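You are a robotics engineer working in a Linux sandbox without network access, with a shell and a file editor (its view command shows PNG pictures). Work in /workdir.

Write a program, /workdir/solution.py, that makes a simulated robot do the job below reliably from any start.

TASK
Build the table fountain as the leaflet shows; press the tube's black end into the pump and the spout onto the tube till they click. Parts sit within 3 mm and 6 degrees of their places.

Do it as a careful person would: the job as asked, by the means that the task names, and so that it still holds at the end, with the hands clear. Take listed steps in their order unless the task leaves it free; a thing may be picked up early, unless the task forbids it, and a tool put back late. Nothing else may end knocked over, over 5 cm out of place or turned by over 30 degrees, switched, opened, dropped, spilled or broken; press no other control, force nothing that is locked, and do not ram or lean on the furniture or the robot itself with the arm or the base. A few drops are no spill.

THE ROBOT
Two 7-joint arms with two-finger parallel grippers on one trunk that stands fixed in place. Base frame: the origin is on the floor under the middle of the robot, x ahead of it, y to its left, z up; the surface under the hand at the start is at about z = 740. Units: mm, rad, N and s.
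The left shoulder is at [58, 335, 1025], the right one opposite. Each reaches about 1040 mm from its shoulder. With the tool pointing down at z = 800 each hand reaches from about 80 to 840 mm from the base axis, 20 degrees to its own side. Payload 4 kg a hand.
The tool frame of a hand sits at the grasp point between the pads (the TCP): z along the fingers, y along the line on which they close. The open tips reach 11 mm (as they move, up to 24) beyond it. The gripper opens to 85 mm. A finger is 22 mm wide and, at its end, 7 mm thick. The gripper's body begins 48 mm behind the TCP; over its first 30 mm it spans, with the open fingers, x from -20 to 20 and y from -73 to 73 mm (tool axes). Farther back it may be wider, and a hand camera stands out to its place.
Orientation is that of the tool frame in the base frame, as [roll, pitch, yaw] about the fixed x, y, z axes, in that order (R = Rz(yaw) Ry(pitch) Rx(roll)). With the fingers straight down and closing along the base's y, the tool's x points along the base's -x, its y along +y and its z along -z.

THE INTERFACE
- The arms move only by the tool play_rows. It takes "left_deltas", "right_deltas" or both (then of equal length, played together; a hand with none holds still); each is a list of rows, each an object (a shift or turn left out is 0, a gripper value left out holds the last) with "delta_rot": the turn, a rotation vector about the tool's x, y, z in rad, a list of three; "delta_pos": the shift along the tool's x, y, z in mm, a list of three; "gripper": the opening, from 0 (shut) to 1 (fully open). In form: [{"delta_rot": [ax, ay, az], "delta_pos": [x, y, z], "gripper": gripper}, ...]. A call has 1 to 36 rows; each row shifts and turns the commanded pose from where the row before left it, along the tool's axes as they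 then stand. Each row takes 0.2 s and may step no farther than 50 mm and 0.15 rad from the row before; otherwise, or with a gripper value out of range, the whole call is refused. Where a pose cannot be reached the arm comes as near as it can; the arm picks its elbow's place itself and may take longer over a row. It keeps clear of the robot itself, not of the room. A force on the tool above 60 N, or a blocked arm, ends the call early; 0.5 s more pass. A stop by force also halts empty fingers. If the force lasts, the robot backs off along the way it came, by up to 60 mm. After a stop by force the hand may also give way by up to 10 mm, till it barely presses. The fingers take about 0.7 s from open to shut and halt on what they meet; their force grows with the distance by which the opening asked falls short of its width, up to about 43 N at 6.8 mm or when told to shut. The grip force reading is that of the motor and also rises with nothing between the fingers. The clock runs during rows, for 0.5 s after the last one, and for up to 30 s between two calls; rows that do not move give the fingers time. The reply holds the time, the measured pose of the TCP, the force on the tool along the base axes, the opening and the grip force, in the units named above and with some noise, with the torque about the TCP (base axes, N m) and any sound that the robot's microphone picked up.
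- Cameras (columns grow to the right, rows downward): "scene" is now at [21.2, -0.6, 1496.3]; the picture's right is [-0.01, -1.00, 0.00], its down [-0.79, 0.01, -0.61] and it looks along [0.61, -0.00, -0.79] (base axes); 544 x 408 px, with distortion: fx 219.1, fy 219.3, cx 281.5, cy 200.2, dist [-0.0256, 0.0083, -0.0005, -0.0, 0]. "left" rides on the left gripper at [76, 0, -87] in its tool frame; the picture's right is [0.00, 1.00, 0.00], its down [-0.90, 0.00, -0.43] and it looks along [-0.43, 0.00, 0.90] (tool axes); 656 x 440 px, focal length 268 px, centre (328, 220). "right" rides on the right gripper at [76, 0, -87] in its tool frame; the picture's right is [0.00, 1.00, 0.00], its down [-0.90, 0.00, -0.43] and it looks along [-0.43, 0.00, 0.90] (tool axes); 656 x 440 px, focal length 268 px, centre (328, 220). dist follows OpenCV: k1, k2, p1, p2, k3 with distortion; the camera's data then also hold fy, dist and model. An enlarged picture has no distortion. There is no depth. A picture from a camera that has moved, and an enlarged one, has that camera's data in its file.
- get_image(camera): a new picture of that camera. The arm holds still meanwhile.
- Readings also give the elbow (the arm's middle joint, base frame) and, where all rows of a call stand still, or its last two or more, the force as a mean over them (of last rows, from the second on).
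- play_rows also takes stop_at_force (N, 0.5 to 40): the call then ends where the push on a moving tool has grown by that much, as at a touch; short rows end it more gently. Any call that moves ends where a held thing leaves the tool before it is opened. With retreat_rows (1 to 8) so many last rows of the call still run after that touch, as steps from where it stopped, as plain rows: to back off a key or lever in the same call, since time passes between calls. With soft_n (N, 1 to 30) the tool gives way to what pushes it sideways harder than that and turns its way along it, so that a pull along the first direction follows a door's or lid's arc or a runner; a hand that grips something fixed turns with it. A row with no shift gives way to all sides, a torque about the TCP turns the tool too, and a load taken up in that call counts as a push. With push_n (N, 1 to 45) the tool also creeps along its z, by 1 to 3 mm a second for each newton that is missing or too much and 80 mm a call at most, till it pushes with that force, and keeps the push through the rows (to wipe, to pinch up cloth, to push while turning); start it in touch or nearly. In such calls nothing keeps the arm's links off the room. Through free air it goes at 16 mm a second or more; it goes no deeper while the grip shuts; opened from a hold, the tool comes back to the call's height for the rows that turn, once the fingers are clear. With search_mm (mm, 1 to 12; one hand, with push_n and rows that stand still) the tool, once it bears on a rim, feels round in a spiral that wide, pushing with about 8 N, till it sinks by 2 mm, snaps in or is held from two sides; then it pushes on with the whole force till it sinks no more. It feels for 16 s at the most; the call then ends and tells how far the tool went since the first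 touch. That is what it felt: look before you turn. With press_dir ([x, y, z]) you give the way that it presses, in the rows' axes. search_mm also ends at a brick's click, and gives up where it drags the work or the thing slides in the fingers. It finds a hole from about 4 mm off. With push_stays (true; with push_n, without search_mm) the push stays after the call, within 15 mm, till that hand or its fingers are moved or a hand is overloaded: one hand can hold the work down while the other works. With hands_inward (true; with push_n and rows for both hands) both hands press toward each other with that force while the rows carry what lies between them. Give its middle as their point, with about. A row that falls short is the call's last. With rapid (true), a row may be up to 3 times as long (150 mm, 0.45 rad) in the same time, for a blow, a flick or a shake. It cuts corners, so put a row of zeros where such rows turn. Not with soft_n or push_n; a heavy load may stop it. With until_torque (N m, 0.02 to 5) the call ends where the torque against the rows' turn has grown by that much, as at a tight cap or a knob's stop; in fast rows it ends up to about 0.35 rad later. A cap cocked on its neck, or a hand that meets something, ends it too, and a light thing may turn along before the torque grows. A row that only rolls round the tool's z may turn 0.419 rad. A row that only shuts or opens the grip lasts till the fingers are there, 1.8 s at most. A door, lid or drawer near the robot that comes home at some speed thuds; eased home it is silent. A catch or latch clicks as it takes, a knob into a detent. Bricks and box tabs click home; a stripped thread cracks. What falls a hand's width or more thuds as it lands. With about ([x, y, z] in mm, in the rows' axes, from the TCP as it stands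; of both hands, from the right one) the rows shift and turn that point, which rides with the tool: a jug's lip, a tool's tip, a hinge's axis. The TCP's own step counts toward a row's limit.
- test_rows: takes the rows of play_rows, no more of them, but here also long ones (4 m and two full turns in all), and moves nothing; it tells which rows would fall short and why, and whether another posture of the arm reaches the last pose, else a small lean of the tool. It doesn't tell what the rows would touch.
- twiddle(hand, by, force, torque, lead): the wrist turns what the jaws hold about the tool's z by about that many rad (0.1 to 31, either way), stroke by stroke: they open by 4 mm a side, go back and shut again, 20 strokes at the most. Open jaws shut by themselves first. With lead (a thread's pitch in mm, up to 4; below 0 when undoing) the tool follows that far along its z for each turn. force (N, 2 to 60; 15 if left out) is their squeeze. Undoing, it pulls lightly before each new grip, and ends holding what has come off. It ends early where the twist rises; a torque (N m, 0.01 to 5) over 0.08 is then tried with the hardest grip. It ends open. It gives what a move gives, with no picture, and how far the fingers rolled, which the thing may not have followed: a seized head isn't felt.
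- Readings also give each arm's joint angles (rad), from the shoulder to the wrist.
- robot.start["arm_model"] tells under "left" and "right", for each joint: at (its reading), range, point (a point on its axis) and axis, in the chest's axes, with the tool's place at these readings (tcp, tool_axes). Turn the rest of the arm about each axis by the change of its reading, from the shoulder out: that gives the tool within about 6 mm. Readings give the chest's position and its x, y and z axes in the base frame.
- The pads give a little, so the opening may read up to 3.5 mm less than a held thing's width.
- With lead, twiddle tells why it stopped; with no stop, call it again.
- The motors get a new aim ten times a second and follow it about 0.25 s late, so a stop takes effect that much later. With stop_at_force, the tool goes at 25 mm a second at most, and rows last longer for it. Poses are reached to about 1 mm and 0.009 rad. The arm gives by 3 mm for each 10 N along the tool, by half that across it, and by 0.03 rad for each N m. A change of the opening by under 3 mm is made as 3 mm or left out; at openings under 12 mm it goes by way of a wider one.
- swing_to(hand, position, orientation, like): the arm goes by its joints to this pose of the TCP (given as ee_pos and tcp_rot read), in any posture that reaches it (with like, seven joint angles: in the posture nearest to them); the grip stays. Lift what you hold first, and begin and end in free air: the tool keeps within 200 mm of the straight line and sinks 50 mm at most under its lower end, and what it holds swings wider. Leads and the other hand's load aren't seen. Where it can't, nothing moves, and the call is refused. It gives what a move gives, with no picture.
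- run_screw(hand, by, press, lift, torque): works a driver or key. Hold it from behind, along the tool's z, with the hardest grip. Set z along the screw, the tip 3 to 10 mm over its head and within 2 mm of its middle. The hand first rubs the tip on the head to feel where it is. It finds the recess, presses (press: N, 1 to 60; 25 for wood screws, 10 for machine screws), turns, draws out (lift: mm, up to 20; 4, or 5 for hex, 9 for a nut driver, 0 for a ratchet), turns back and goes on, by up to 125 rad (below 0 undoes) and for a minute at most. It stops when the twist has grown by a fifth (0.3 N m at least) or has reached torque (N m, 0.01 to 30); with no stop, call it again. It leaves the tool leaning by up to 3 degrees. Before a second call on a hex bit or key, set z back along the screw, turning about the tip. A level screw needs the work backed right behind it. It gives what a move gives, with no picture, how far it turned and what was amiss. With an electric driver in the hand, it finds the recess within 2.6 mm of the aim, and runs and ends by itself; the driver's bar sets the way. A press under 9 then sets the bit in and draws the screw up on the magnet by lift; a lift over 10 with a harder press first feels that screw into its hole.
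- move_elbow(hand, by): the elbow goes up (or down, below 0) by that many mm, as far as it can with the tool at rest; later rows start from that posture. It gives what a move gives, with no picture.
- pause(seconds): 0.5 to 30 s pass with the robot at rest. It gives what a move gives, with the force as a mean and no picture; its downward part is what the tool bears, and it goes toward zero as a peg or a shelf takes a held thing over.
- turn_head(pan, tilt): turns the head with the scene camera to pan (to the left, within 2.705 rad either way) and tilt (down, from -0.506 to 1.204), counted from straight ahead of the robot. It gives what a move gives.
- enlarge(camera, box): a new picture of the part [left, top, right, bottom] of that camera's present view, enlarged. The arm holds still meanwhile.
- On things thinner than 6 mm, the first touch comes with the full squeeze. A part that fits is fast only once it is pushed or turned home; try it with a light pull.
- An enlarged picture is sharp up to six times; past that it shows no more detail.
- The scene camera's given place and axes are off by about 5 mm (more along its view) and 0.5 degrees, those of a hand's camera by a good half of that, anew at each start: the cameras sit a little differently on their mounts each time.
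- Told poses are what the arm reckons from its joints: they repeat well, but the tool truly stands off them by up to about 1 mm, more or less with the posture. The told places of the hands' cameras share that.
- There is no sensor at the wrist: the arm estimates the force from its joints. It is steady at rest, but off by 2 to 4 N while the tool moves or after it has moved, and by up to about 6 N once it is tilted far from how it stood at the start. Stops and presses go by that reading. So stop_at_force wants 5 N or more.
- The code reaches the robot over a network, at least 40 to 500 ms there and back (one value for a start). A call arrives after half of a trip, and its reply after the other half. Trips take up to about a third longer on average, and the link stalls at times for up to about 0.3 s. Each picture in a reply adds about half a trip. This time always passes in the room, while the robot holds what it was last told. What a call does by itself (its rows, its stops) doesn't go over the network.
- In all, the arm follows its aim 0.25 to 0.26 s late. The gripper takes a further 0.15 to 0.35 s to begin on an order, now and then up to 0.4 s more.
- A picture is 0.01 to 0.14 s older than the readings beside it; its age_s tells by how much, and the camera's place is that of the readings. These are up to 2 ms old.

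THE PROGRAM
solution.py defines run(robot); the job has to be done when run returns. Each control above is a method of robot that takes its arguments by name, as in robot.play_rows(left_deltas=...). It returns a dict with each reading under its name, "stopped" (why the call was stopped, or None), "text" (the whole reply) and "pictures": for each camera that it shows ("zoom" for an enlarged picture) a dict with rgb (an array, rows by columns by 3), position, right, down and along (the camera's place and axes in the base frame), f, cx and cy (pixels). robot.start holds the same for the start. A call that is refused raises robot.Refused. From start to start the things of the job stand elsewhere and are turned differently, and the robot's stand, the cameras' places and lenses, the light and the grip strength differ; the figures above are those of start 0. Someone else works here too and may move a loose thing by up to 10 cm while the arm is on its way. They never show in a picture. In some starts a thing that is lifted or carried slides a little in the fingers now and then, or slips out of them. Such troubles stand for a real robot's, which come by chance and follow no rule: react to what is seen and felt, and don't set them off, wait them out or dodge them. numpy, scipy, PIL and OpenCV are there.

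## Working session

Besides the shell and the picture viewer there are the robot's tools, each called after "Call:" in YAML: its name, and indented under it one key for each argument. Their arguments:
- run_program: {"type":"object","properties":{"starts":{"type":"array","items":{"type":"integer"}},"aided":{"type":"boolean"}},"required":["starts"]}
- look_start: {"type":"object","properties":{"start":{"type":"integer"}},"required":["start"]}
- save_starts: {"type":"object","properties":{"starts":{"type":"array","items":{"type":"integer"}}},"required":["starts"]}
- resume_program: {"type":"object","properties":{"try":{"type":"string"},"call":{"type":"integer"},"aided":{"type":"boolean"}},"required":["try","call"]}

Start 0 reads:
clock: 0.0
left_ee_pos: [472.4, 268.6, 1027.2]
left_tcp_rot: [-3.141, 0.001, -3.141]
left_wrist_force: [0.0, 0.0, 0.0]
left_wrist_torque: [0.0, 0.0, 0.0]
left_grip_width: 85.2
left_grip_force: 0.1
left_joint angles: [-0.363, 0.363, -0.712, 1.571, 0.243, 1.299, 2.758]
left_elbow: [193.1, 387.8, 1420.0]
right_ee_pos: [434.3, -151.4, 1063.6]
right_tcp_rot: [-3.142, 0.0, 3.141]
right_wrist_force: [0.0, 0.0, 0.0]
right_wrist_torque: [0.0, 0.0, 0.0]
right_grip_width: 85.2
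right_grip_force: 0.0
right_joint angles: [-0.075, 0.335, -0.728, 1.487, 0.223, 1.405, 2.48]
right_elbow: [193.0, -347.2, 1424.0]
chest position: [0.1, 0.1, 1024.6]
chest axes: [[1.0, 0.0, 0.0], [0.0, 1.0, 0.0], [0.0, 0.0, 1.0]]
head pan, tilt: [-0.009, 0.909]
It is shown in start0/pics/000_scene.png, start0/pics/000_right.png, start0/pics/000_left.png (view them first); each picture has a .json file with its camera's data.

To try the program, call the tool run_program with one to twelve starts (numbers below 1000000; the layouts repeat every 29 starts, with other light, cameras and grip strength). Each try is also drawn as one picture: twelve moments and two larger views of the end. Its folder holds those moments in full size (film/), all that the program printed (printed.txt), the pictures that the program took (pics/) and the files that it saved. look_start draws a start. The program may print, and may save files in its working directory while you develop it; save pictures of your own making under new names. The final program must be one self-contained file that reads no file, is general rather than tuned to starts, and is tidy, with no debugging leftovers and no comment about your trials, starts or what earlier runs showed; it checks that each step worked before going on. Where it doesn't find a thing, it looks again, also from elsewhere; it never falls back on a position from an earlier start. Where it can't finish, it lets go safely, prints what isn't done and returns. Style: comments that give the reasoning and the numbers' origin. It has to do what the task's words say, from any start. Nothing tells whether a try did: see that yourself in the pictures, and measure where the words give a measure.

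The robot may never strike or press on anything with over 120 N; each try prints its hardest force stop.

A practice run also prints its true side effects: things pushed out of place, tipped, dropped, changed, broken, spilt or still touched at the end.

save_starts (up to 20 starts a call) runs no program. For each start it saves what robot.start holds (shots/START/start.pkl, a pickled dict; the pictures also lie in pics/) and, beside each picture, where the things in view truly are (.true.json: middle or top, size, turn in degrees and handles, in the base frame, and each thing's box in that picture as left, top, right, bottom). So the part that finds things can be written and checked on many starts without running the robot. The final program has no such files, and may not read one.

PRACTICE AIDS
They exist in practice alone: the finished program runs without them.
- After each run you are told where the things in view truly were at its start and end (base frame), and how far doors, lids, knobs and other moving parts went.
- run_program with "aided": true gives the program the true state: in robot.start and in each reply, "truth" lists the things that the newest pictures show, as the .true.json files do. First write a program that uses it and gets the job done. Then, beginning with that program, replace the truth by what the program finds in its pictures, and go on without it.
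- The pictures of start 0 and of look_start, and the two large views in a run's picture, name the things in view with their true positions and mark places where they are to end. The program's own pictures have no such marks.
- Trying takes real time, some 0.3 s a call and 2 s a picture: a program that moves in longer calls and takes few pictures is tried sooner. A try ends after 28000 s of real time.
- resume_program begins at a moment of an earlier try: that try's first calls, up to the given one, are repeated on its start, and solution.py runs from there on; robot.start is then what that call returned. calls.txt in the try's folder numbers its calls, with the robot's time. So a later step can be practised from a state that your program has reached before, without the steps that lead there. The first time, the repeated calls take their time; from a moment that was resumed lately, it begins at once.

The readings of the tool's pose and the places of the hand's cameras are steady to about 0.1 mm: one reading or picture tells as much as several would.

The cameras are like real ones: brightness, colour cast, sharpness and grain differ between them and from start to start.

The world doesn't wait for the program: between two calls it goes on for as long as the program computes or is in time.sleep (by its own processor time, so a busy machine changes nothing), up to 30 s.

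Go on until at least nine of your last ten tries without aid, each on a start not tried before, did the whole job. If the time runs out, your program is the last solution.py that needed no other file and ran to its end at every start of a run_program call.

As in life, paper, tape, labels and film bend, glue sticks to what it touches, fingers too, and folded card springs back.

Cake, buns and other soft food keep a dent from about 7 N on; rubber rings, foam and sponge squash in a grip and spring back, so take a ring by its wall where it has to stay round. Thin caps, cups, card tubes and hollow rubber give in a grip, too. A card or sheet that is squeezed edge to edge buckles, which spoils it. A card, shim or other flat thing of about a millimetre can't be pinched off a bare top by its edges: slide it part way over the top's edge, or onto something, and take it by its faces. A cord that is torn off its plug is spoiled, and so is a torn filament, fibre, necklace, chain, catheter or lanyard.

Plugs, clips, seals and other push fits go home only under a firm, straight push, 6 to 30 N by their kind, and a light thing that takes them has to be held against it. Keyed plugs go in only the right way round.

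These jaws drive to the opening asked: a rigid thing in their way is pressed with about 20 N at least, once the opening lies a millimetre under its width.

```bash
cd /workdir; ls -laR . | head -50; for f in start0/pics/*.json; do echo $f; cat $f; echo; done; nproc; free -g; python3 -c "import cv2, numpy, scipy; print(cv2.__version__, numpy.__version__, scipy.__version__)"; python3 --version
```

```text
.:
total 16
drwxr-xr-x  4 agent agent 4096 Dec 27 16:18 .
drwxr-xr-x 22 root  root  4096 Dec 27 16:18 ..
drwxr-xr-x  2 agent agent 4096 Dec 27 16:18 pics
drwxr-xr-x  3 agent agent 4096 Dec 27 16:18 start0

./pics:
total 8
drwxr-xr-x 2 agent agent 4096 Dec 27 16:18 .
drwxr-xr-x 4 agent agent 4096 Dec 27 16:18 ..

./start0:
total 12
drwxr-xr-x 3 agent agent 4096 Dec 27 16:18 .
drwxr-xr-x 4 agent agent 4096 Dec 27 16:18 ..
drwxr-xr-x 2 agent agent 4096 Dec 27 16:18 pics

./start0/pics:
total 1116
drwxr-xr-x 2 agent agent   4096 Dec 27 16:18 .
drwxr-xr-x 3 agent agent   4096 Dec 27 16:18 ..
-rw-r--r-- 1 agent agent    193 Jan  1  1970 000_left.json
-rw-r--r-- 1 agent agent 445228 Jan  1  1970 000_left.png
-rw-r--r-- 1 agent agent    194 Jan  1  1970 000_right.json
-rw-r--r-- 1 agent agent 368795 Jan  1  1970 000_right.png
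-rw-r--r-- 1 agent agent    268 Jan  1  1970 000_scene.json
-rw-r--r-- 1 agent agent 301474 Jan  1  1970 000_scene.png
start0/pics/000_left.json
{"position": [395.9, 268.9, 1112.4], "right": [-0.0006, 1.0, 0.0006], "down": [0.9025, 0.0003, 0.4307], "along": [0.4307, 0.0008, -0.9025], "f": 268.3, "cx": 328.0, "cy": 220.0, "age_s": 0.101}
start0/pics/000_right.json
{"position": [357.5, -151.0, 1150.4], "right": [-0.0007, 1.0, 0.0008], "down": [0.9028, 0.0003, 0.4301], "along": [0.4301, 0.0011, -0.9028], "f": 268.3, "cx": 328.0, "cy": 220.0, "age_s": 0.096}
start0/pics/000_scene.json
{"position": [21.2, -0.6, 1496.3], "right": [-0.008, -1.0, 0.0], "down": [-0.7888, 0.0063, -0.6147], "along": [0.6146, -0.0049, -0.7888], "f": 219.1, "cx": 281.5, "cy": 200.2, "fy": 219.3, "dist": [-0.0256, 0.0083, -0.0005, -0.0, 0], "model": "radial", "age_s": 0.104}
2
               total        used        free      shared  buff/cache   available
Mem:               3           0           3           0           0           3
Swap:              0           0           0
4.12.0 2.3.5 1.16.1
Python 3.13.15
```

View /workdir/start0/pics/000_scene.png

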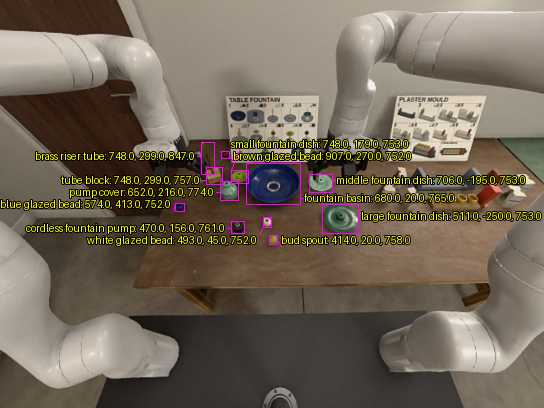

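View /workdir/start0/pics/000_right.png

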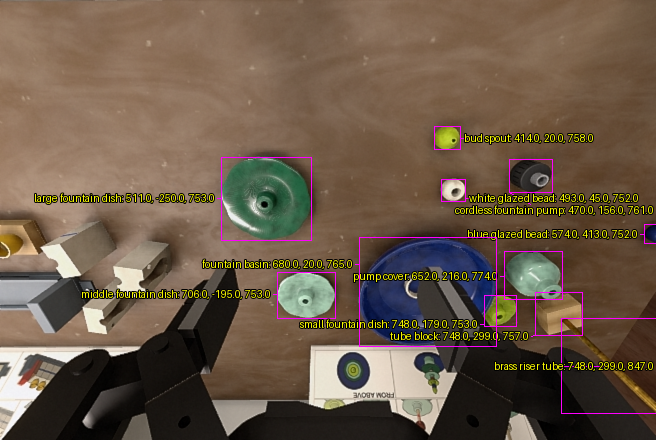

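View /workdir/start0/pics/000_left.png

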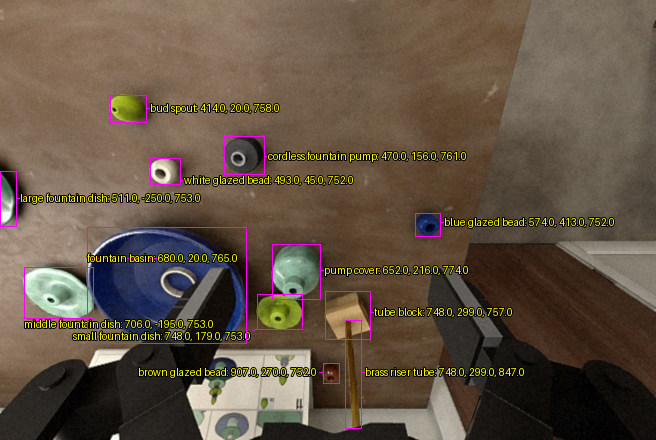

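Call:
save_starts:
  starts: [0,1,2,3,4,5,6,7,8,9,10,11,12,13,14,15,16,17,18,19]

```text
shots/0: start.pkl, pics/000_scene.true.json, pics/000_right.true.json, pics/000_left.true.json
shots/1: start.pkl, pics/000_scene.true.json, pics/000_right.true.json, pics/000_left.true.json
shots/2: start.pkl, pics/000_scene.true.json, pics/000_right.true.json, pics/000_left.true.json
shots/3: start.pkl, pics/000_scene.true.json, pics/000_right.true.json, pics/000_left.true.json
shots/4: start.pkl, pics/000_scene.true.json, pics/000_right.true.json, pics/000_left.true.json
shots/5: start.pkl, pics/000_scene.true.json, pics/000_right.true.json, pics/000_left.true.json
shots/6: start.pkl, pics/000_scene.true.json, pics/000_right.true.json, pics/000_left.true.json
shots/7: start.pkl, pics/000_scene.true.json, pics/000_right.true.json, pics/000_left.true.json
shots/8: start.pkl, pics/000_scene.true.json, pics/000_right.true.json, pics/000_left.true.json
shots/9: start.pkl, pics/000_scene.true.json, pics/000_right.true.json, pics/000_left.true.json
shots/10: start.pkl, pics/000_scene.true.json, pics/000_right.true.json, pics/000_left.true.json
shots/11: start.pkl, pics/000_scene.true.json, pics/000_right.true.json, pics/000_left.true.json
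shots/12: start.pkl, pics/000_scene.true.json, pics/000_right.true.json, pics/000_left.true.json
shots/13: start.pkl, pics/000_scene.true.json, pics/000_right.true.json, pics/000_left.true.json
shots/14: start.pkl, pics/000_scene.true.json, pics/000_right.true.json, pics/000_left.true.json
shots/15: start.pkl, pics/000_scene.true.json, pics/000_right.true.json, pics/000_left.true.json
shots/16: start.pkl, pics/000_scene.true.json, pics/000_right.true.json, pics/000_left.true.json
shots/17: start.pkl, pics/000_scene.true.json, pics/000_right.true.json, pics/000_left.true.json
shots/18: start.pkl, pics/000_scene.true.json, pics/000_right.true.json, pics/000_left.true.json
shots/19: start.pkl, pics/000_scene.true.json, pics/000_right.true.json, pics/000_left.true.json
```

```bash
cd /workdir; cat > solution.py <<'EOF'
import numpy as np
from PIL import Image
def run(robot):
    print(robot.start.keys())
    print(robot.start['text'])
    print(robot.start['arm_model'])
    print(robot.start.get('truth'))
    r = robot.enlarge(camera='scene', box=[220,90,325,168])
    print(r['text'])
    print({k:(v if k!='rgb' else v.shape) for k,v in r['pictures']['zoom'].items()})
    r = robot.enlarge(camera='scene', box=[220,90,275,135])
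    r = robot.enlarge(camera='scene', box=[170,135,370,255])
    r = robot.get_image(camera='scene')
    print(r['text'])
    print([m for m in dir(robot)])
EOF
```

```text
(no output)
```

Call:
run_program:
  starts: [0]
  aided: true

```text
start 0: the program ran to its end; ended at 0 s after 4 calls; force stops 0; side effects: none; picture: runs/002_start0/film.png
truly, at the start (base frame, mm): cordless fountain pump middle [470.0, 156.0, 761.0], turned 94.0 degrees; pump cover middle [652.0, 216.0, 774.0], turned -85.0 degrees; large fountain dish middle [511.0, -250.0, 753.0], turned -100.0 degrees; white glazed bead middle [493.0, 45.0, 752.0], turned -11.0 degrees; middle fountain dish middle [706.0, -195.0, 753.0], turned -85.0 degrees; brown glazed bead middle [907.0, 270.0, 752.0], turned -127.0 degrees; small fountain dish middle [748.0, 179.0, 753.0], turned -90.0 degrees; blue glazed bead middle [574.0, 413.0, 752.0], turned 9.0 degrees; brass riser tube middle [748.0, 299.0, 847.0], turned 112.0 degrees; bud spout middle [414.0, 20.0, 758.0], turned -133.0 degrees; tube block middle [748.0, 299.0, 757.0], turned -68.0 degrees; fountain basin middle [680.0, 20.0, 765.0], turned -90.0 degrees
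truly, at the end (base frame, mm): cordless fountain pump middle [470.0, 156.0, 761.0], turned 94.0 degrees; pump cover middle [652.0, 216.0, 774.0], turned -85.0 degrees; large fountain dish middle [511.0, -250.0, 753.0], turned -100.0 degrees; white glazed bead middle [493.0, 45.0, 752.0], turned -11.0 degrees; middle fountain dish middle [706.0, -195.0, 753.0], turned -85.0 degrees; brown glazed bead middle [907.0, 270.0, 752.0], turned -127.0 degrees; small fountain dish middle [748.0, 179.0, 753.0], turned -90.0 degrees; blue glazed bead middle [574.0, 413.0, 752.0], turned 9.0 degrees; brass riser tube middle [748.0, 299.0, 847.0], turned 112.0 degrees; bud spout middle [414.0, 20.0, 758.0], turned -133.0 degrees; tube block middle [748.0, 299.0, 757.0], turned -68.0 degrees; fountain basin middle [680.0, 20.0, 765.0], turned -90.0 degrees
, 'centre': [470.0, 156.0, 761.0], 'size': [44.0, 44.0, 42.0], 'yaw': 94.0, 'tilt': 0, 'foot_top_z': [740.0, 782.0]}, {'name': 'pump cover', 'centre': [652.0, 216.0, 774.0], 'size': [74.0, 74.0, 68.0], 'yaw': -85.0, 'tilt': 0, 'foot_top_z': [740.0, 808.0]}, {'name': 'large fountain dish', 'centre': [511.0, -250.0, 753.0], 'size': [140.0, 140.0, 26.0], 'yaw': -100.0, 'tilt': 0, 'foot_top_z': [740.0, 766.0]}, {'name': 'white glazed bead', 'centre': [493.0, 45.0, 752.0], 'size': [33.0, 31.0, 24.0], 'yaw': -11.0, 'tilt': 0, 'foot_top_z': [740.0, 764.0]}, {'name': 'middle fountain dish', 'centre': [706.0, -195.0, 753.0], 'size': [108.0, 108.0, 26.0], 'yaw': -85.0, 'tilt': 0, 'foot_top_z': [740.0, 766.0]}, {'name': 'brown glazed bead', 'centre': [907.0, 270.0, 752.0], 'size': [33.0, 31.0, 24.0], 'yaw': -127.0, 'tilt': 0, 'foot_top_z': [740.0, 764.0]}, {'name': 'small fountain dish', 'centre': [748.0, 179.0, 753.0], 'size': [78.0, 78.0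, 26.0], 'yaw': -90.0, 'tilt': 0, 'foot_top_z': [740.0, 766.0]}, {'name': 'blue glazed bead', 'centre': [574.0, 413.0, 752.0], 'size': [33.0, 31.0, 24.0], 'yaw': 9.0, 'tilt': 0, 'foot_top_z': [740.0, 764.0]}, {'name': 'brass riser tube', 'centre': [748.0, 299.0, 847.0], 'size': [10.0, 10.0, 202.0], 'yaw': 112.0, 'tilt': 0, 'foot_top_z': [746.0, 948.0]}, {'name': 'bud spout', 'centre': [414.0, 20.0, 758.0], 'size': [31.0, 31.0, 37.0], 'yaw': -133.0, 'tilt': 0, 'foot_top_z': [740.0, 777.0]}, {'name': 'tube block', 'centre': [748.0, 299.0, 757.0], 'size': [60.0, 60.0, 34.0], 'yaw': -68.0, 'tilt': 0, 'foot_top_z': [740.0, 774.0]}, {'name': 'fountain basin', 'centre': [680.0, 20.0, 765.0], 'size': [236.0, 236.0, 50.0], 'yaw': -90.0, 'tilt': 0, 'foot_top_z': [740.0, 790.0]}]
5.15 times; it has an f, cx and cy of its own
{'position': array([ 2.1200e+01, -6.0000e-01,  1.4963e+03]), 'right': array([-0.008, -1.   ,  0.   ]), 'down': array([-0.7888,  0.0063, -0.6147]), 'along': array([ 0.6146, -0.0049, -0.7888]), 'f': 1127.3, 'cx': 318.5, 'cy': 572.5, 'age_s': 0.107, 'rgb': (410, 544, 3)}
taken
['Refused', '__class__', '__delattr__', '__dict__', '__dir__', '__doc__', '__eq__', '__firstlineno__', '__format__', '__ge__', '__getattr__', '__getattribute__', '__getstate__', '__gt__', '__hash__', '__init__', '__init_subclass__', '__le__', '__lt__', '__module__', '__ne__', '__new__', '__reduce__', '__reduce_ex__', '__repr__', '__setattr__', '__sizeof__', '__static_attributes__', '__str__', '__subclasshook__', '__weakref__', '_answer', '_n', 'start']
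```

```bash
cd /workdir; ls -R runs/002_start0 shots/0; cat runs/002_start0/printed.txt | cut -c1-3000; cat runs/002_start0/calls.txt; cat shots/0/pics/000_scene.true.json
```

```text
runs/002_start0:
calls.txt
film
film.png
pics
printed.txt
solution.py

runs/002_start0/film:
00_0s.png
01_0s.png
02_0s.png
03_0s.png
04_0s.png
05_0s.png
06_0s.png
07_0s.png
08_0s.png
09_0s.png
10_0s.png
11_0s.png

runs/002_start0/pics:
000_left.json
000_left.png
000_right.json
000_right.png
000_scene.json
000_scene.png
001_zoom.json
001_zoom.png
002_zoom.json
002_zoom.png
003_zoom.json
003_zoom.png
004_scene.json
004_scene.png

shots/0:
pics
start.pkl

shots/0/pics:
000_left.json
000_left.png
000_left.true.json
000_right.json
000_right.png
000_right.true.json
000_scene.json
000_scene.png
000_scene.true.json
dict_keys(['stopped', 'text', 'clock', 'left_ee_pos', 'left_tcp_rot', 'left_wrist_force', 'left_wrist_torque', 'left_grip_width', 'left_grip_force', 'left_joint angles', 'left_elbow', 'right_ee_pos', 'right_tcp_rot', 'right_wrist_force', 'right_wrist_torque', 'right_grip_width', 'right_grip_force', 'right_joint angles', 'right_elbow', 'chest position', 'chest axes', 'head pan, tilt', 'truth', 'pictures', 'arm_model'])
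clock: 0.0
left_ee_pos: [472.4, 268.6, 1027.2]
left_tcp_rot: [-3.141, 0.001, -3.141]
left_wrist_force: [0.0, 0.0, 0.0]
left_wrist_torque: [0.0, 0.0, 0.0]
left_grip_width: 85.2
left_grip_force: 0.1
left_joint angles: [-0.363, 0.363, -0.712, 1.571, 0.243, 1.299, 2.758]
left_elbow: [193.1, 387.8, 1420.0]
right_ee_pos: [434.3, -151.4, 1063.6]
right_tcp_rot: [-3.142, 0.0, 3.141]
right_wrist_force: [0.0, 0.0, 0.0]
right_wrist_torque: [0.0, 0.0, 0.0]
right_grip_width: 85.2
right_grip_force: 0.0
right_joint angles: [-0.075, 0.335, -0.728, 1.487, 0.223, 1.405, 2.48]
right_elbow: [193.0, -347.2, 1424.0]
chest position: [0.1, 0.1, 1024.6]
chest axes: [[1.0, 0.0, 0.0], [0.0, 1.0, 0.0], [0.0, 0.0, 1.0]]
head pan, tilt: [-0.009, 0.909]
{'left': {'at': [-0.36268, 0.36233, -0.71244, 1.57132, 0.2433, 1.29783, 2.75832], 'range': [[-3.05433, 3.05433], [-2.19911, 2.19911], [-3.05433, 3.05433], [0.03491, 2.53073], [-3.05433, 3.05433], [-2.04204, 2.04204], [-3.05433, 3.05433]], 'point': [[60.0, 330.0, -128.4], [58.1, 335.0, 0.0], [125.6, 367.4, 196.7], [193.4, 388.0, 394.9], [377.6, 307.1, 340.4], [472.2, 268.7, 311.9], [472.3, 268.6, 144.4]], 'axis': [[0.0, 0.0, -1.0], [-0.3548, 0.935, 0.0], [0.3315, 0.1258, 0.9351], [0.3029, 0.9244, -0.2317], [0.8933, -0.3601, -0.2688], [0.374, 0.9274, 0.0003], [0.0009, -0.0001, -1.0]], 'slides': [False, False, False, False, False, False, False], 'tcp': [472.4, 268.6, 2.4], 'tool_axes': [[-1.0, 0.0, -0.0009], [0.0, 1.0, -0.0001], [0.0009, -0.0001, -1.0]]}, 'right': {'at': [-0.07505, 0.33475, -0.7271, 1.4865, 0.22323, 1.40482, 2.48081], 'range': [[-3.05433, 3.05433], [-2.19911, 2.19911], [-3.05433, 3.05433], [0.03491, 2.53073], [-3.05433, 3.05433], [-2.04204, 2.04204], [-3.05433, 3.05433]], 'point': [[60.0, -330.0, -128.4], [59.6, -335.4, 0.0], [128.1, -346.9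, 198.7], [193.4, -347.0, 398.8], [351.9, -215.7, 365.8], [434.3, -151.4, 348.3], [434.2, -151.3, 180.8]], 'axis': [[0.0, 0.0, 1.0], [0.0749, 0.9972, 0.0], [-0.3277, 0.0246, -0.9445], [-0.5701, 0.792, 0.2184], [-0.7783, -0.6058, 0.1652], [-0.6142, 0.7892, 0.0], [0.0, 0.0, 1.0]], 'slides': [False, False, False, False, False, False, False], 'tcp': [434.2, -151.3, 38.8], 'tool_axes': [[-1.0, -0.0005, 0.0], [-0.0005, 1.0, 0.0], [0.0, 0.0, -1.0]]}}
[{'name': 'cordless fountain pump', 'centre': [470.0, 156.0, 761.0], 'size': [44.0, 44.0, 42.0], 'yaw': 94.0, 'tilt': 0, 'foot_top_z': [740.0, 782.0]}, {'name': 'pump cover', 'centre': [652.0, 216.0, 774.0], 'size': [74.0, 74.0, 68.0], 'yaw': -85.0, 'tilt': 0, 'foot_top_z': [740.0, 808.0]}, {'name': 'large fountain dish', 'centre': [511.0, -250.0, 753.0], 'size': [140.0, 140.0, 26.0], 'yaw': -100.0, 'tilt': 0, 'foot_top_z': [740.0, 766.0]}, {'name': 'white glazed bead', 'centre': [493.0, 45.0, 752.0], 'size': [33.0, 31.0, 24.0], 'yaw': -11.0, 'tilt': 0, 'foot_top_z': [740.0, 764.0]}, {'name': 'middle fountain dish', 'centre': [706.0, -195.0, 753.0], 'size': [108.0, 108.0, 26.0], 'yaw': -85.0, 'tilt': 0, 'foot_top_z': [740.0, 766.0]}, {'name': 'brown glazed bead', 'centre': [907.0, 270.0, 752.0], 'size': [33.0, 31.0, 24.0], 'yaw': -127.0, 'tilt': 0, 'foot_top_z': [740.0, 764.0]}, {'name': 'small fountain dish', 'centre': [748.0, 179.0, 753.0], 'size': [78.0, 78.0, 26.0], 'yaw': -90.0, 'tilt': 0, 'foot_top_z': [740.0, 766.0]}, {'name': 'blue glazed bead', 'centre': [574.0, 413.0, 752.0], 'size': [33.0, 31.0, 24.0], 'yaw': 9.0, 'tilt': 0, 'foot_top_z': [740.0, 764.0]}, {'name': 'brass riser tube', 'centre': [748.0, 299.0, 847.0], 'size': [10.0, 10.0, 202.0], 'yaw': 112.0, 'tilt': 0, 'foot_top_z': [746.0, 948.0]}, {'name': 'bud spout',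 'centre': [414.0, 20.0, 758.0], 'size': [31.0, 31.0, 37.0], 'yaw': -133.0, 'tilt': 0, 'foot_top_z': [740.0, 777.0]}, {'name': 'tube block', 'centre': [748.0, 299.0, 757.0], 'size': [60.0, 60.0, 34.0], 'yaw': -68.0, 'tilt': 0, 'foot_top_z': [740.0, 774.0]}, {'name': 'fountain basin', 'centre': [680.0, 20.0, 765.0], 'size': [236.0, 236.0, 50.0], 'yaw': -90.0, 'tilt': 0, 'foot_top_z': [740.0, 790.0]}]
5.15 times; it has an f, cx and cy of its own
{'position': array([ 2.1200e+01, -6.0000e-01,  1.4963e+03]), 'right': array([-0.008, -1.   ,  0.   ]), 'down': array([-0.7888,  0.0063, -0.6147]), 'along': array([ 0.6146, -0.0049, -0.7888]), 'f': 1127.3, 'cx': 318.5, 'cy': 572.5, 'age_s': 0.107, 'rgb': (410, 544, 3)}
taken
['Refused', '__class__', '__delattr__', '__dict__', '__dir__', '__doc__', '__eq__', '__firstlineno__', '__format__', '__ge__', '__getattr__', '__getattribute__', '__getstate__', '__gt__', '__hash__', '__init__', '__init_subclass__', '__le__', '__lt__', '__module__', '__ne__', '__new__', '__reduce__', '__reduce_ex__', '__repr__', '__setattr__', '__sizeof__', '__static_attributes__', '__str__', '__subclasshook__', '__weakref__', '_answer', '_n', 'start']
1 0.1 s enlarge
2 0.2 s enlarge
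3 0.3 s enlarge
4 0.4 s get_image
{"time_s": 0.0, "things": [{"name": "cordless fountain pump", "centre": [470.0, 156.0, 761.0], "size": [44.0, 44.0, 42.0], "yaw": 94.0, "tilt": 0, "foot_top_z": [740.0, 782.0], "box": [231, 221, 244, 233]}, {"name": "pump cover", "centre": [652.0, 216.0, 774.0], "size": [74.0, 74.0, 68.0], "yaw": -85.0, "tilt": 0, "foot_top_z": [740.0, 808.0], "box": [220, 181, 238, 200]}, {"name": "large fountain dish", "centre": [511.0, -250.0, 753.0], "size": [140.0, 140.0, 26.0], "yaw": -100.0, "tilt": 0, "foot_top_z": [740.0, 766.0], "box": [322, 204, 358, 233]}, {"name": "white glazed bead", "centre": [493.0, 45.0, 752.0], "size": [33.0, 31.0, 24.0], "yaw": -11.0, "tilt": 0, "foot_top_z": [740.0, 764.0], "box": [263, 217, 271, 227]}, {"name": "middle fountain dish", "centre": [706.0, -195.0, 753.0], "size": [108.0, 108.0, 26.0], "yaw": -85.0, "tilt": 0, "foot_top_z": [740.0, 766.0], "box": [309, 174, 332, 192]}, {"name": "brown glazed bead", "centre": [907.0, 270.0, 752.0], "size": [33.0, 31.0, 24.0], "yaw": -127.0, "tilt": 0, "foot_top_z": [740.0, 764.0], "box": [221, 151, 229, 158]}, {"name": "small fountain dish", "centre": [748.0, 179.0, 753.0], "size": [78.0, 78.0, 26.0], "yaw": -90.0, "tilt": 0, "foot_top_z": [740.0, 766.0], "box": [231, 170, 248, 183]}, {"name": "blue glazed bead", "centre": [574.0, 413.0, 752.0], "size": [33.0, 31.0, 24.0], "yaw": 9.0, "tilt": 0, "foot_top_z": [740.0, 764.0], "box": [175, 203, 184, 211]}, {"name": "brass riser tube", "centre": [748.0, 299.0, 847.0], "size": [10.0, 10.0, 202.0], "yaw": 112.0, "tilt": 0, "foot_top_z": [746.0, 948.0], "box": [201, 142, 214, 174]}, {"name": "bud spout", "centre": [414.0, 20.0, 758.0], "size": [31.0, 31.0, 37.0], "yaw": -133.0, "tilt": 0, "foot_top_z": [740.0, 777.0], "box": [269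, 235, 277, 244]}, {"name": "tube block", "centre": [748.0, 299.0, 757.0], "size": [60.0, 60.0, 34.0], "yaw": -68.0, "tilt": 0, "foot_top_z": [740.0, 774.0], "box": [206, 167, 222, 184]}, {"name": "fountain basin", "centre": [680.0, 20.0, 765.0], "size": [236.0, 236.0, 50.0], "yaw": -90.0, "tilt": 0, "foot_top_z": [740.0, 790.0], "box": [246, 163, 300, 204]}]}
```

View /workdir/runs/002_start0/film.png

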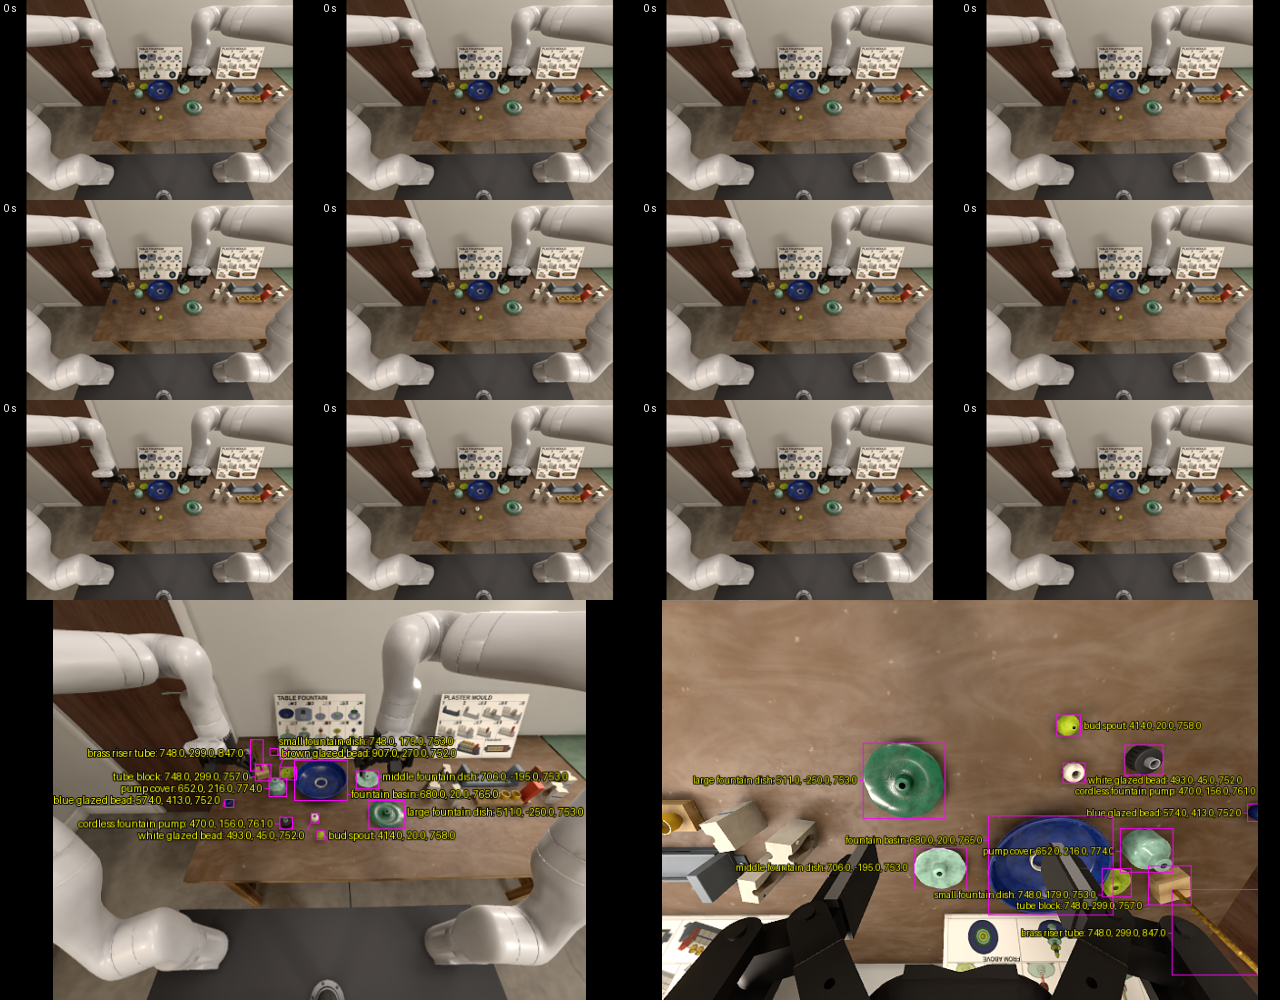

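View /workdir/runs/002_start0/pics/001_zoom.png

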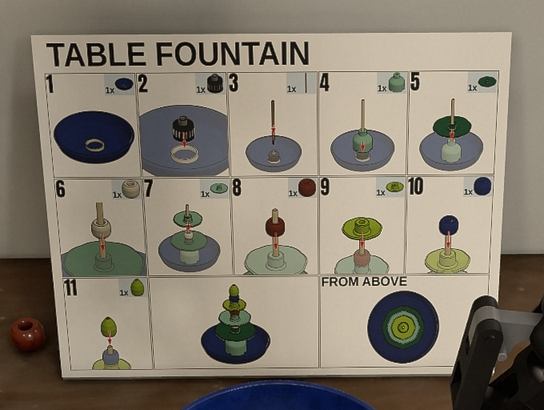

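View /workdir/runs/002_start0/pics/002_zoom.png

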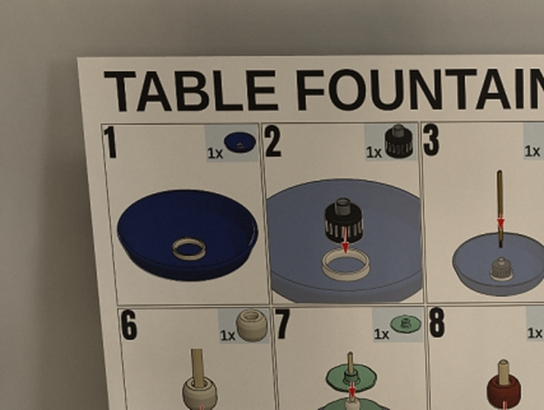

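View /workdir/runs/002_start0/pics/003_zoom.png

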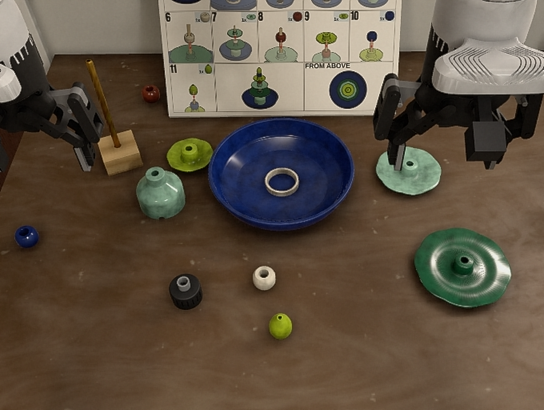

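```bash
cd /workdir; cat > /tmp/ov.py <<'EOF'
import json, pickle, numpy as np, cv2, glob
for s in range(20):
    d = pickle.load(open(f'shots/{s}/start.pkl','rb'))
    T={}
    for c in ['scene','left','right']:
        for t in json.load(open(f'shots/{s}/pics/000_{c}.true.json'))['things']:
            T[t['name']]=t
    print(s, d['left_ee_pos'], d['right_ee_pos'], d['head pan, tilt'], d['chest position'], d['pictures']['scene']['position'], d['pictures']['scene']['f'],d['pictures']['left']['f'])
    print('   ', '; '.join(f"{n.replace('fountain','').replace('glazed','').strip()} {[int(v) for v in t['centre']]}" + (f" T{t['tilt']}" if t['tilt'] else '') for n,t in sorted(T.items())))
    if s<3: print([ (n,t['size']) for n,t in sorted(T.items())])
ims=[pickle.load(open(f'shots/{s}/start.pkl','rb'))['pictures']['scene']['rgb'] for s in range(20)]
for k in range(2):
    rows=[np.hstack([cv2.resize(ims[i][70:300,100:460],None,fx=1.4,fy=1.4,interpolation=cv2.INTER_CUBIC) if i<20 else np.zeros((322,504,3),np.uint8) for i in range(k*12+r*3,k*12+r*3+3)]) for r in range(4)]
    cv2.imwrite(f'/tmp/ov{k}.png',np.vstack(rows)[:,:,::-1])
EOF
python3 /tmp/ov.py
```

```text
0 [472.4, 268.6, 1027.2] [434.3, -151.4, 1063.6] [-0.009, 0.909] [0.1, 0.1, 1024.6] [ 2.1200e+01 -6.0000e-01  1.4963e+03] 219.1 268.3
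    blue  bead [574, 413, 752]; brass riser tube [748, 299, 847]; brown  bead [907, 270, 752]; bud spout [414, 20, 758]; cordless  pump [470, 156, 761]; basin [680, 20, 765]; large  dish [511, -250, 753]; middle  dish [706, -195, 753]; pump cover [652, 216, 774]; small  dish [748, 179, 753]; tube block [748, 299, 757]; white  bead [493, 45, 752]
[('blue glazed bead', [33.0, 31.0, 24.0]), ('brass riser tube', [10.0, 10.0, 202.0]), ('brown glazed bead', [33.0, 31.0, 24.0]), ('bud spout', [31.0, 31.0, 37.0]), ('cordless fountain pump', [44.0, 44.0, 42.0]), ('fountain basin', [236.0, 236.0, 50.0]), ('large fountain dish', [140.0, 140.0, 26.0]), ('middle fountain dish', [108.0, 108.0, 26.0]), ('pump cover', [74.0, 74.0, 68.0]), ('small fountain dish', [78.0, 78.0, 26.0]), ('tube block', [60.0, 60.0, 34.0]), ('white glazed bead', [33.0, 31.0, 24.0])]
1 [471.7, 270.2, 1043.6] [509.1, -190.5, 1030.9] [0.08, 0.859] [-0.2, 0.0, 1024.5] [  23.8    6.5 1500.3] 221.8 268.3
    blue  bead [418, 146, 752]; brass riser tube [765, 328, 847]; brown  bead [480, 309, 752]; bud spout [420, 48, 758]; cordless  pump [574, 361, 761]; basin [630, 70, 765]; keyed mould end [530, -502, 779]; large  dish [549, -258, 753]; middle  dish [724, -156, 753]; middle mould piece [570, -408, 779]; pump cover [642, 253, 774]; small  dish [750, 220, 753]; socketed mould end [650, -495, 779]; tube block [765, 328, 757]
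[('blue glazed bead', [33.0, 31.0, 24.0]), ('brass riser tube', [10.0, 10.0, 202.0]), ('brown glazed bead', [33.0, 31.0, 24.0]), ('bud spout', [31.0, 31.0, 37.0]), ('cordless fountain pump', [44.0, 44.0, 42.0]), ('fountain basin', [236.0, 236.0, 50.0]), ('keyed mould end', [33.0, 56.0, 78.0]), ('large fountain dish', [140.0, 140.0, 26.0]), ('middle fountain dish', [108.0, 108.0, 26.0]), ('middle mould piece', [45.0, 56.0, 78.0]), ('pump cover', [74.0, 74.0, 68.0]), ('small fountain dish', [78.0, 78.0, 26.0]), ('socketed mould end', [30.0, 56.0, 78.0]), ('tube block', [60.0, 60.0, 34.0])]
2 [426.7, 171.2, 1080.9] [400.9, -225.1, 1110.5] [-0.063, 0.925] [-0.1, -0.0, 1024.8] [  20.1   -4.8 1495.2] 219.9 268.3
    blue  bead [398, 166, 752]; brass riser tube [722, 276, 847]; brown  bead [555, 130, 752]; bud spout [436, -26, 758]; cordless  pump [454, 60, 761]; basin [630, -30, 765]; large  dish [563, -287, 753]; middle  dish [725, -224, 753]; pump cover [621, 239, 774]; small  dish [636, 132, 753]; white  bead [891, 268, 752]
[('blue glazed bead', [33.0, 31.0, 24.0]), ('brass riser tube', [10.0, 10.0, 202.0]), ('brown glazed bead', [33.0, 31.0, 24.0]), ('bud spout', [31.0, 31.0, 37.0]), ('cordless fountain pump', [44.0, 44.0, 42.0]), ('fountain basin', [236.0, 236.0, 50.0]), ('large fountain dish', [140.0, 140.0, 26.0]), ('middle fountain dish', [108.0, 108.0, 26.0]), ('pump cover', [74.0, 74.0, 68.0]), ('small fountain dish', [78.0, 78.0, 26.0]), ('white glazed bead', [33.0, 31.0, 24.0])]
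3 [508.6, 191.8, 1030.7] [499.5, -213.2, 1042.2] [-0.284, 1.056] [0.1, -0.1, 1024.8] [   9.1  -19.  1485.7] 241.0 268.3
    blue  bead [523, 151, 752]; brass riser tube [743, 232, 847]; brown  bead [721, 308, 752]; bud spout [422, -227, 758]; cordless  pump [473, -82, 761]; basin [680, -80, 765]; large  dish [600, -377, 753]; middle  dish [770, -297, 753]; pump cover [651, 128, 774]; small  dish [867, 228, 753]; tube block [743, 232, 757]; white  bead [735, 167, 752]
4 [468.4, 275.8, 1012.0] [500.7, -211.7, 1054.4] [0.086, 0.944] [0.0, 0.0, 1024.8] [  18.8    6.4 1493.8] 252.8 268.3
    blue  bead [499, 315, 752]; brass riser tube [694, 314, 847]; brown  bead [469, 179, 752]; bud spout [494, -136, 758]; cordless  pump [548, 245, 761]; basin [630, 20, 765]; keyed mould end [530, -552, 779]; large  dish [568, -261, 753]; middle  dish [731, -178, 753]; middle mould piece [570, -458, 779]; pump cover [446, 27, 774]; small  dish [690, 188, 753]; tube block [694, 314, 757]; white  bead [579, 343, 752]
5 [414.6, 200.1, 1104.6] [522.9, -148.7, 1033.6] [-0.023, 0.916] [-0.1, -0.1, 1024.7] [  20.8   -1.7 1495.8] 264.8 268.3
    blue  bead [411, 235, 752]; brass riser tube [677, 256, 847]; brown  bead [907, 282, 752]; bud spout [639, 178, 758]; cordless  pump [542, 239, 761]; basin [680, 20, 765]; large  dish [520, -278, 753]; middle  dish [762, -299, 753]; middle mould piece [620, -458, 779]; pump cover [414, 106, 774]; small  dish [780, 224, 753]; tube block [677, 256, 757]; white  bead [757, 362, 752]
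6 [492.9, 229.0, 1068.8] [434.0, -152.6, 1113.0] [0.054, 0.763] [0.1, -0.0, 1024.8] [  28.7    4.5 1508.2] 252.9 268.3
    blue  bead [483, 136, 752]; brass riser tube [612, 286, 847]; brown  bead [748, 275, 752]; bud spout [432, -5, 758]; cordless  pump [528, 228, 761]; basin [630, -30, 765]; large  dish [486, -264, 753]; middle  dish [700, -231, 753]; pump cover [461, 330, 774]; small  dish [732, 176, 753]; tube block [612, 286, 757]; white  bead [562, 383, 752]
7 [465.4, 280.3, 1064.8] [534.4, -97.7, 1022.0] [0.126, 0.799] [-0.0, -0.1, 1024.8] [  26.4   10.5 1505.2] 280.8 268.3
    blue  bead [888, 371, 752]; brass riser tube [711, 325, 847]; brown  bead [592, 228, 752]; bud spout [477, 1, 758]; cordless  pump [483, 162, 761]; basin [680, 70, 765]; large  dish [480, -170, 753]; middle  dish [737, -135, 753]; middle mould piece [620, -408, 779]; pump cover [571, 441, 774]; small  dish [778, 228, 753]; tube block [711, 325, 757]; white  bead [528, 229, 752]
8 [311.8, 570.6, 1084.7] [490.7, -233.9, 1021.9] [0.127, 0.915] [-0.1, -0.1, 1025.0] [  20.3    9.8 1496. ] 260.8 268.3
    blue  bead [737, 422, 752]; brass riser tube [735, 281, 847]; brown  bead [366, 196, 752]; bud spout [770, -261, 758]; cordless  pump [455, -75, 761]; basin [630, 20, 765]; keyed mould end [530, -551, 779]; large  dish [549, -265, 753]; middle  dish [735, -155, 753]; middle mould piece [570, -458, 779]; pump cover [562, 305, 774]; small  dish [697, 190, 753]; socketed mould end [650, -545, 779]; white  bead [814, 289, 752]
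9 [498.2, 216.2, 1048.9] [492.4, -230.9, 1014.9] [-0.038, 0.913] [-0.1, 0.1, 1024.7] [  20.9   -2.9 1496.1] 232.4 268.3
    blue  bead [438, 324, 752]; brass riser tube [710, 235, 847]; brown  bead [592, 308, 752]; bud spout [398, 19, 758]; cordless  pump [466, 238, 761]; basin [630, -30, 765]; keyed mould end [531, -601, 779]; large  dish [527, -316, 753]; middle  dish [720, -234, 753]; middle mould piece [570, -508, 779]; pump cover [586, 196, 774]; small  dish [858, 265, 753]; tube block [710, 235, 757]; white  bead [701, 338, 752]
10 [500.1, 213.0, 1033.8] [448.3, -102.3, 1031.3] [-0.023, 0.927] [0.1, -0.1, 1024.7] [  20.1   -1.7 1495. ] 295.0 268.3
    blue  bead [588, 404, 752]; brass riser tube [646, 219, 847]; brown  bead [760, 339, 752]; bud spout [394, -122, 758]; cordless  pump [452, 381, 761]; basin [630, 20, 765]; large  dish [490, -300, 753]; middle  dish [719, -186, 753]; pump cover [550, 277, 774]; small  dish [750, 170, 753]; tube block [646, 219, 757]; white  bead [442, 172, 752]
11 [442.5, 124.0, 1039.2] [458.5, -291.4, 1071.0] [-0.278, 0.953] [0.1, 0.0, 1024.7] [  15.8  -20.4 1493. ] 286.4 268.3
    blue  bead [597, 277, 752]; brass riser tube [676, 139, 847]; brown  bead [545, 127, 752]; bud spout [443, -184, 758]; cordless  pump [367, 72, 761]; basin [630, -130, 765]; large  dish [518, -438, 753]; middle  dish [696, -374, 753]; middle mould piece [571, -608, 779]; pump cover [587, 51, 774]; small  dish [442, 211, 753]; tube block [676, 138, 757]; white  bead [505, 44, 752]
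12 [417.8, 190.4, 1115.8] [512.0, -182.4, 1035.0] [-0.002, 0.934] [-0.2, -0.1, 1024.8] [ 1.9700e+01 -1.0000e-01  1.4945e+03] 247.8 268.3
    blue  bead [503, 279, 752]; brass riser tube [668, 236, 847]; brown  bead [477, 38, 752]; bud spout [710, -288, 758]; cordless  pump [405, 156, 761]; basin [680, 20, 765]; large  dish [577, -286, 753]; middle  dish [747, -157, 753]; middle mould piece [620, -458, 779]; pump cover [698, 402, 774]; small  dish [781, 208, 753]; tube block [668, 236, 757]; white  bead [491, 100, 752]
13 [473.9, 266.2, 1064.3] [433.5, -152.8, 1103.7] [0.129, 0.918] [0.1, 0.0, 1024.6] [  20.1    9.9 1495.7] 254.1 268.3
    blue  bead [584, 275, 752]; brass riser tube [708, 231, 847]; brown  bead [445, 202, 752]; bud spout [401, -144, 758]; cordless  pump [388, 321, 761]; basin [630, -30, 765]; large  dish [579, -268, 753]; middle  dish [725, -216, 753]; pump cover [589, 182, 774]; small  dish [725, 129, 753]; tube block [708, 231, 757]; white  bead [337, 97, 752]
14 [523.3, 146.1, 1009.9] [413.5, -200.2, 1101.9] [-0.038, 0.89] [0.2, -0.1, 1024.8] [  22.2   -3.  1497.9] 215.5 268.3
    blue  bead [524, 203, 752]; brass riser tube [640, 218, 847]; brown  bead [540, 298, 752]; bud spout [501, -40, 758]; cordless  pump [485, -155, 761]; basin [680, -30, 765]; large  dish [594, -338, 753]; middle  dish [750, -235, 753]; pump cover [755, 325, 774]; small  dish [745, 161, 753]; tube block [640, 218, 757]; white  bead [485, 151, 752]
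15 [319.7, 562.6, 1052.9] [431.8, -158.6, 1098.1] [-0.065, 0.925] [-0.1, 0.0, 1024.7] [  20.1   -4.9 1495.1] 278.7 268.3
    blue  bead [351, 179, 752]; brass riser tube [709, 224, 847]; brown  bead [459, 207, 752]; bud spout [352, -86, 758]; cordless  pump [450, 58, 761]; basin [630, -30, 765]; large  dish [553, -265, 753]; middle  dish [716, -227, 753]; pump cover [733, 339, 774]; small  dish [750, 120, 753]; white  bead [577, 257, 752]
16 [503.3, 206.4, 1014.0] [504.5, -202.1, 1050.7] [0.047, 0.897] [0.1, -0.0, 1024.7] [  21.8    3.6 1497.2] 246.1 268.3
    blue  bead [487, 223, 752]; brass riser tube [711, 251, 847]; brown  bead [546, 301, 752]; bud spout [450, -172, 758]; cordless  pump [380, 202, 761]; basin [630, -30, 765]; large  dish [595, -255, 753]; middle  dish [735, -205, 753]; middle mould piece [570, -508, 779]; pump cover [589, 194, 774]; small  dish [708, 133, 753]; tube block [711, 251, 757]; white  bead [601, 300, 752]
17 [313.3, 568.6, 1102.1] [499.5, -213.5, 1015.0] [-0.117, 0.911] [-0.0, -0.0, 1024.9] [  20.5   -9.  1496.2] 230.2 268.3
    blue  bead [588, 244, 752]; brass riser tube [661, 158, 847]; brown  bead [516, 109, 752]; bud spout [520, -145, 758]; cordless  pump [802, 182, 761]; basin [680, -80, 765]; large  dish [564, -290, 753]; middle  dish [738, -303, 753]; middle mould piece [620, -558, 779]; pump cover [477, -1, 774]; small  dish [751, 305, 753]; white  bead [606, 322, 752]
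18 [505.3, 200.5, 1051.5] [425.0, -176.2, 1106.0] [-0.072, 0.707] [0.1, -0.0, 1024.8] [  31.2   -6.2 1513.1] 255.5 268.3
    blue  bead [503, 118, 752]; brass riser tube [682, 189, 847]; brown  bead [776, 314, 752]; bud spout [523, -53, 758]; cordless  pump [703, 334, 761]; basin [680, -80, 765]; large  dish [528, -292, 753]; middle  dish [708, -319, 753]; pump cover [849, 189, 774]; small  dish [768, 89, 753]; tube block [682, 189, 757]; white  bead [568, 184, 752]
19 [481.0, 253.0, 1035.0] [519.8, -160.0, 1027.3] [-0.068, 0.948] [0.0, 0.1, 1025.0] [  18.7   -5.2 1493.4] 227.2 268.3
    blue  bead [394, -47, 752]; brass riser tube [679, 254, 847]; brown  bead [535, 271, 752]; bud spout [457, -132, 758]; cordless  pump [872, 196, 761]; basin [630, -30, 765]; large  dish [454, -256, 753]; leaflet [881, -111, 873]; middle  dish [638, -310, 753]; middle mould piece [570, -508, 779]; pump cover [659, 356, 774]; small  dish [620, 162, 753]; tube block [679, 254, 757]; white  bead [396, 148, 752]
```

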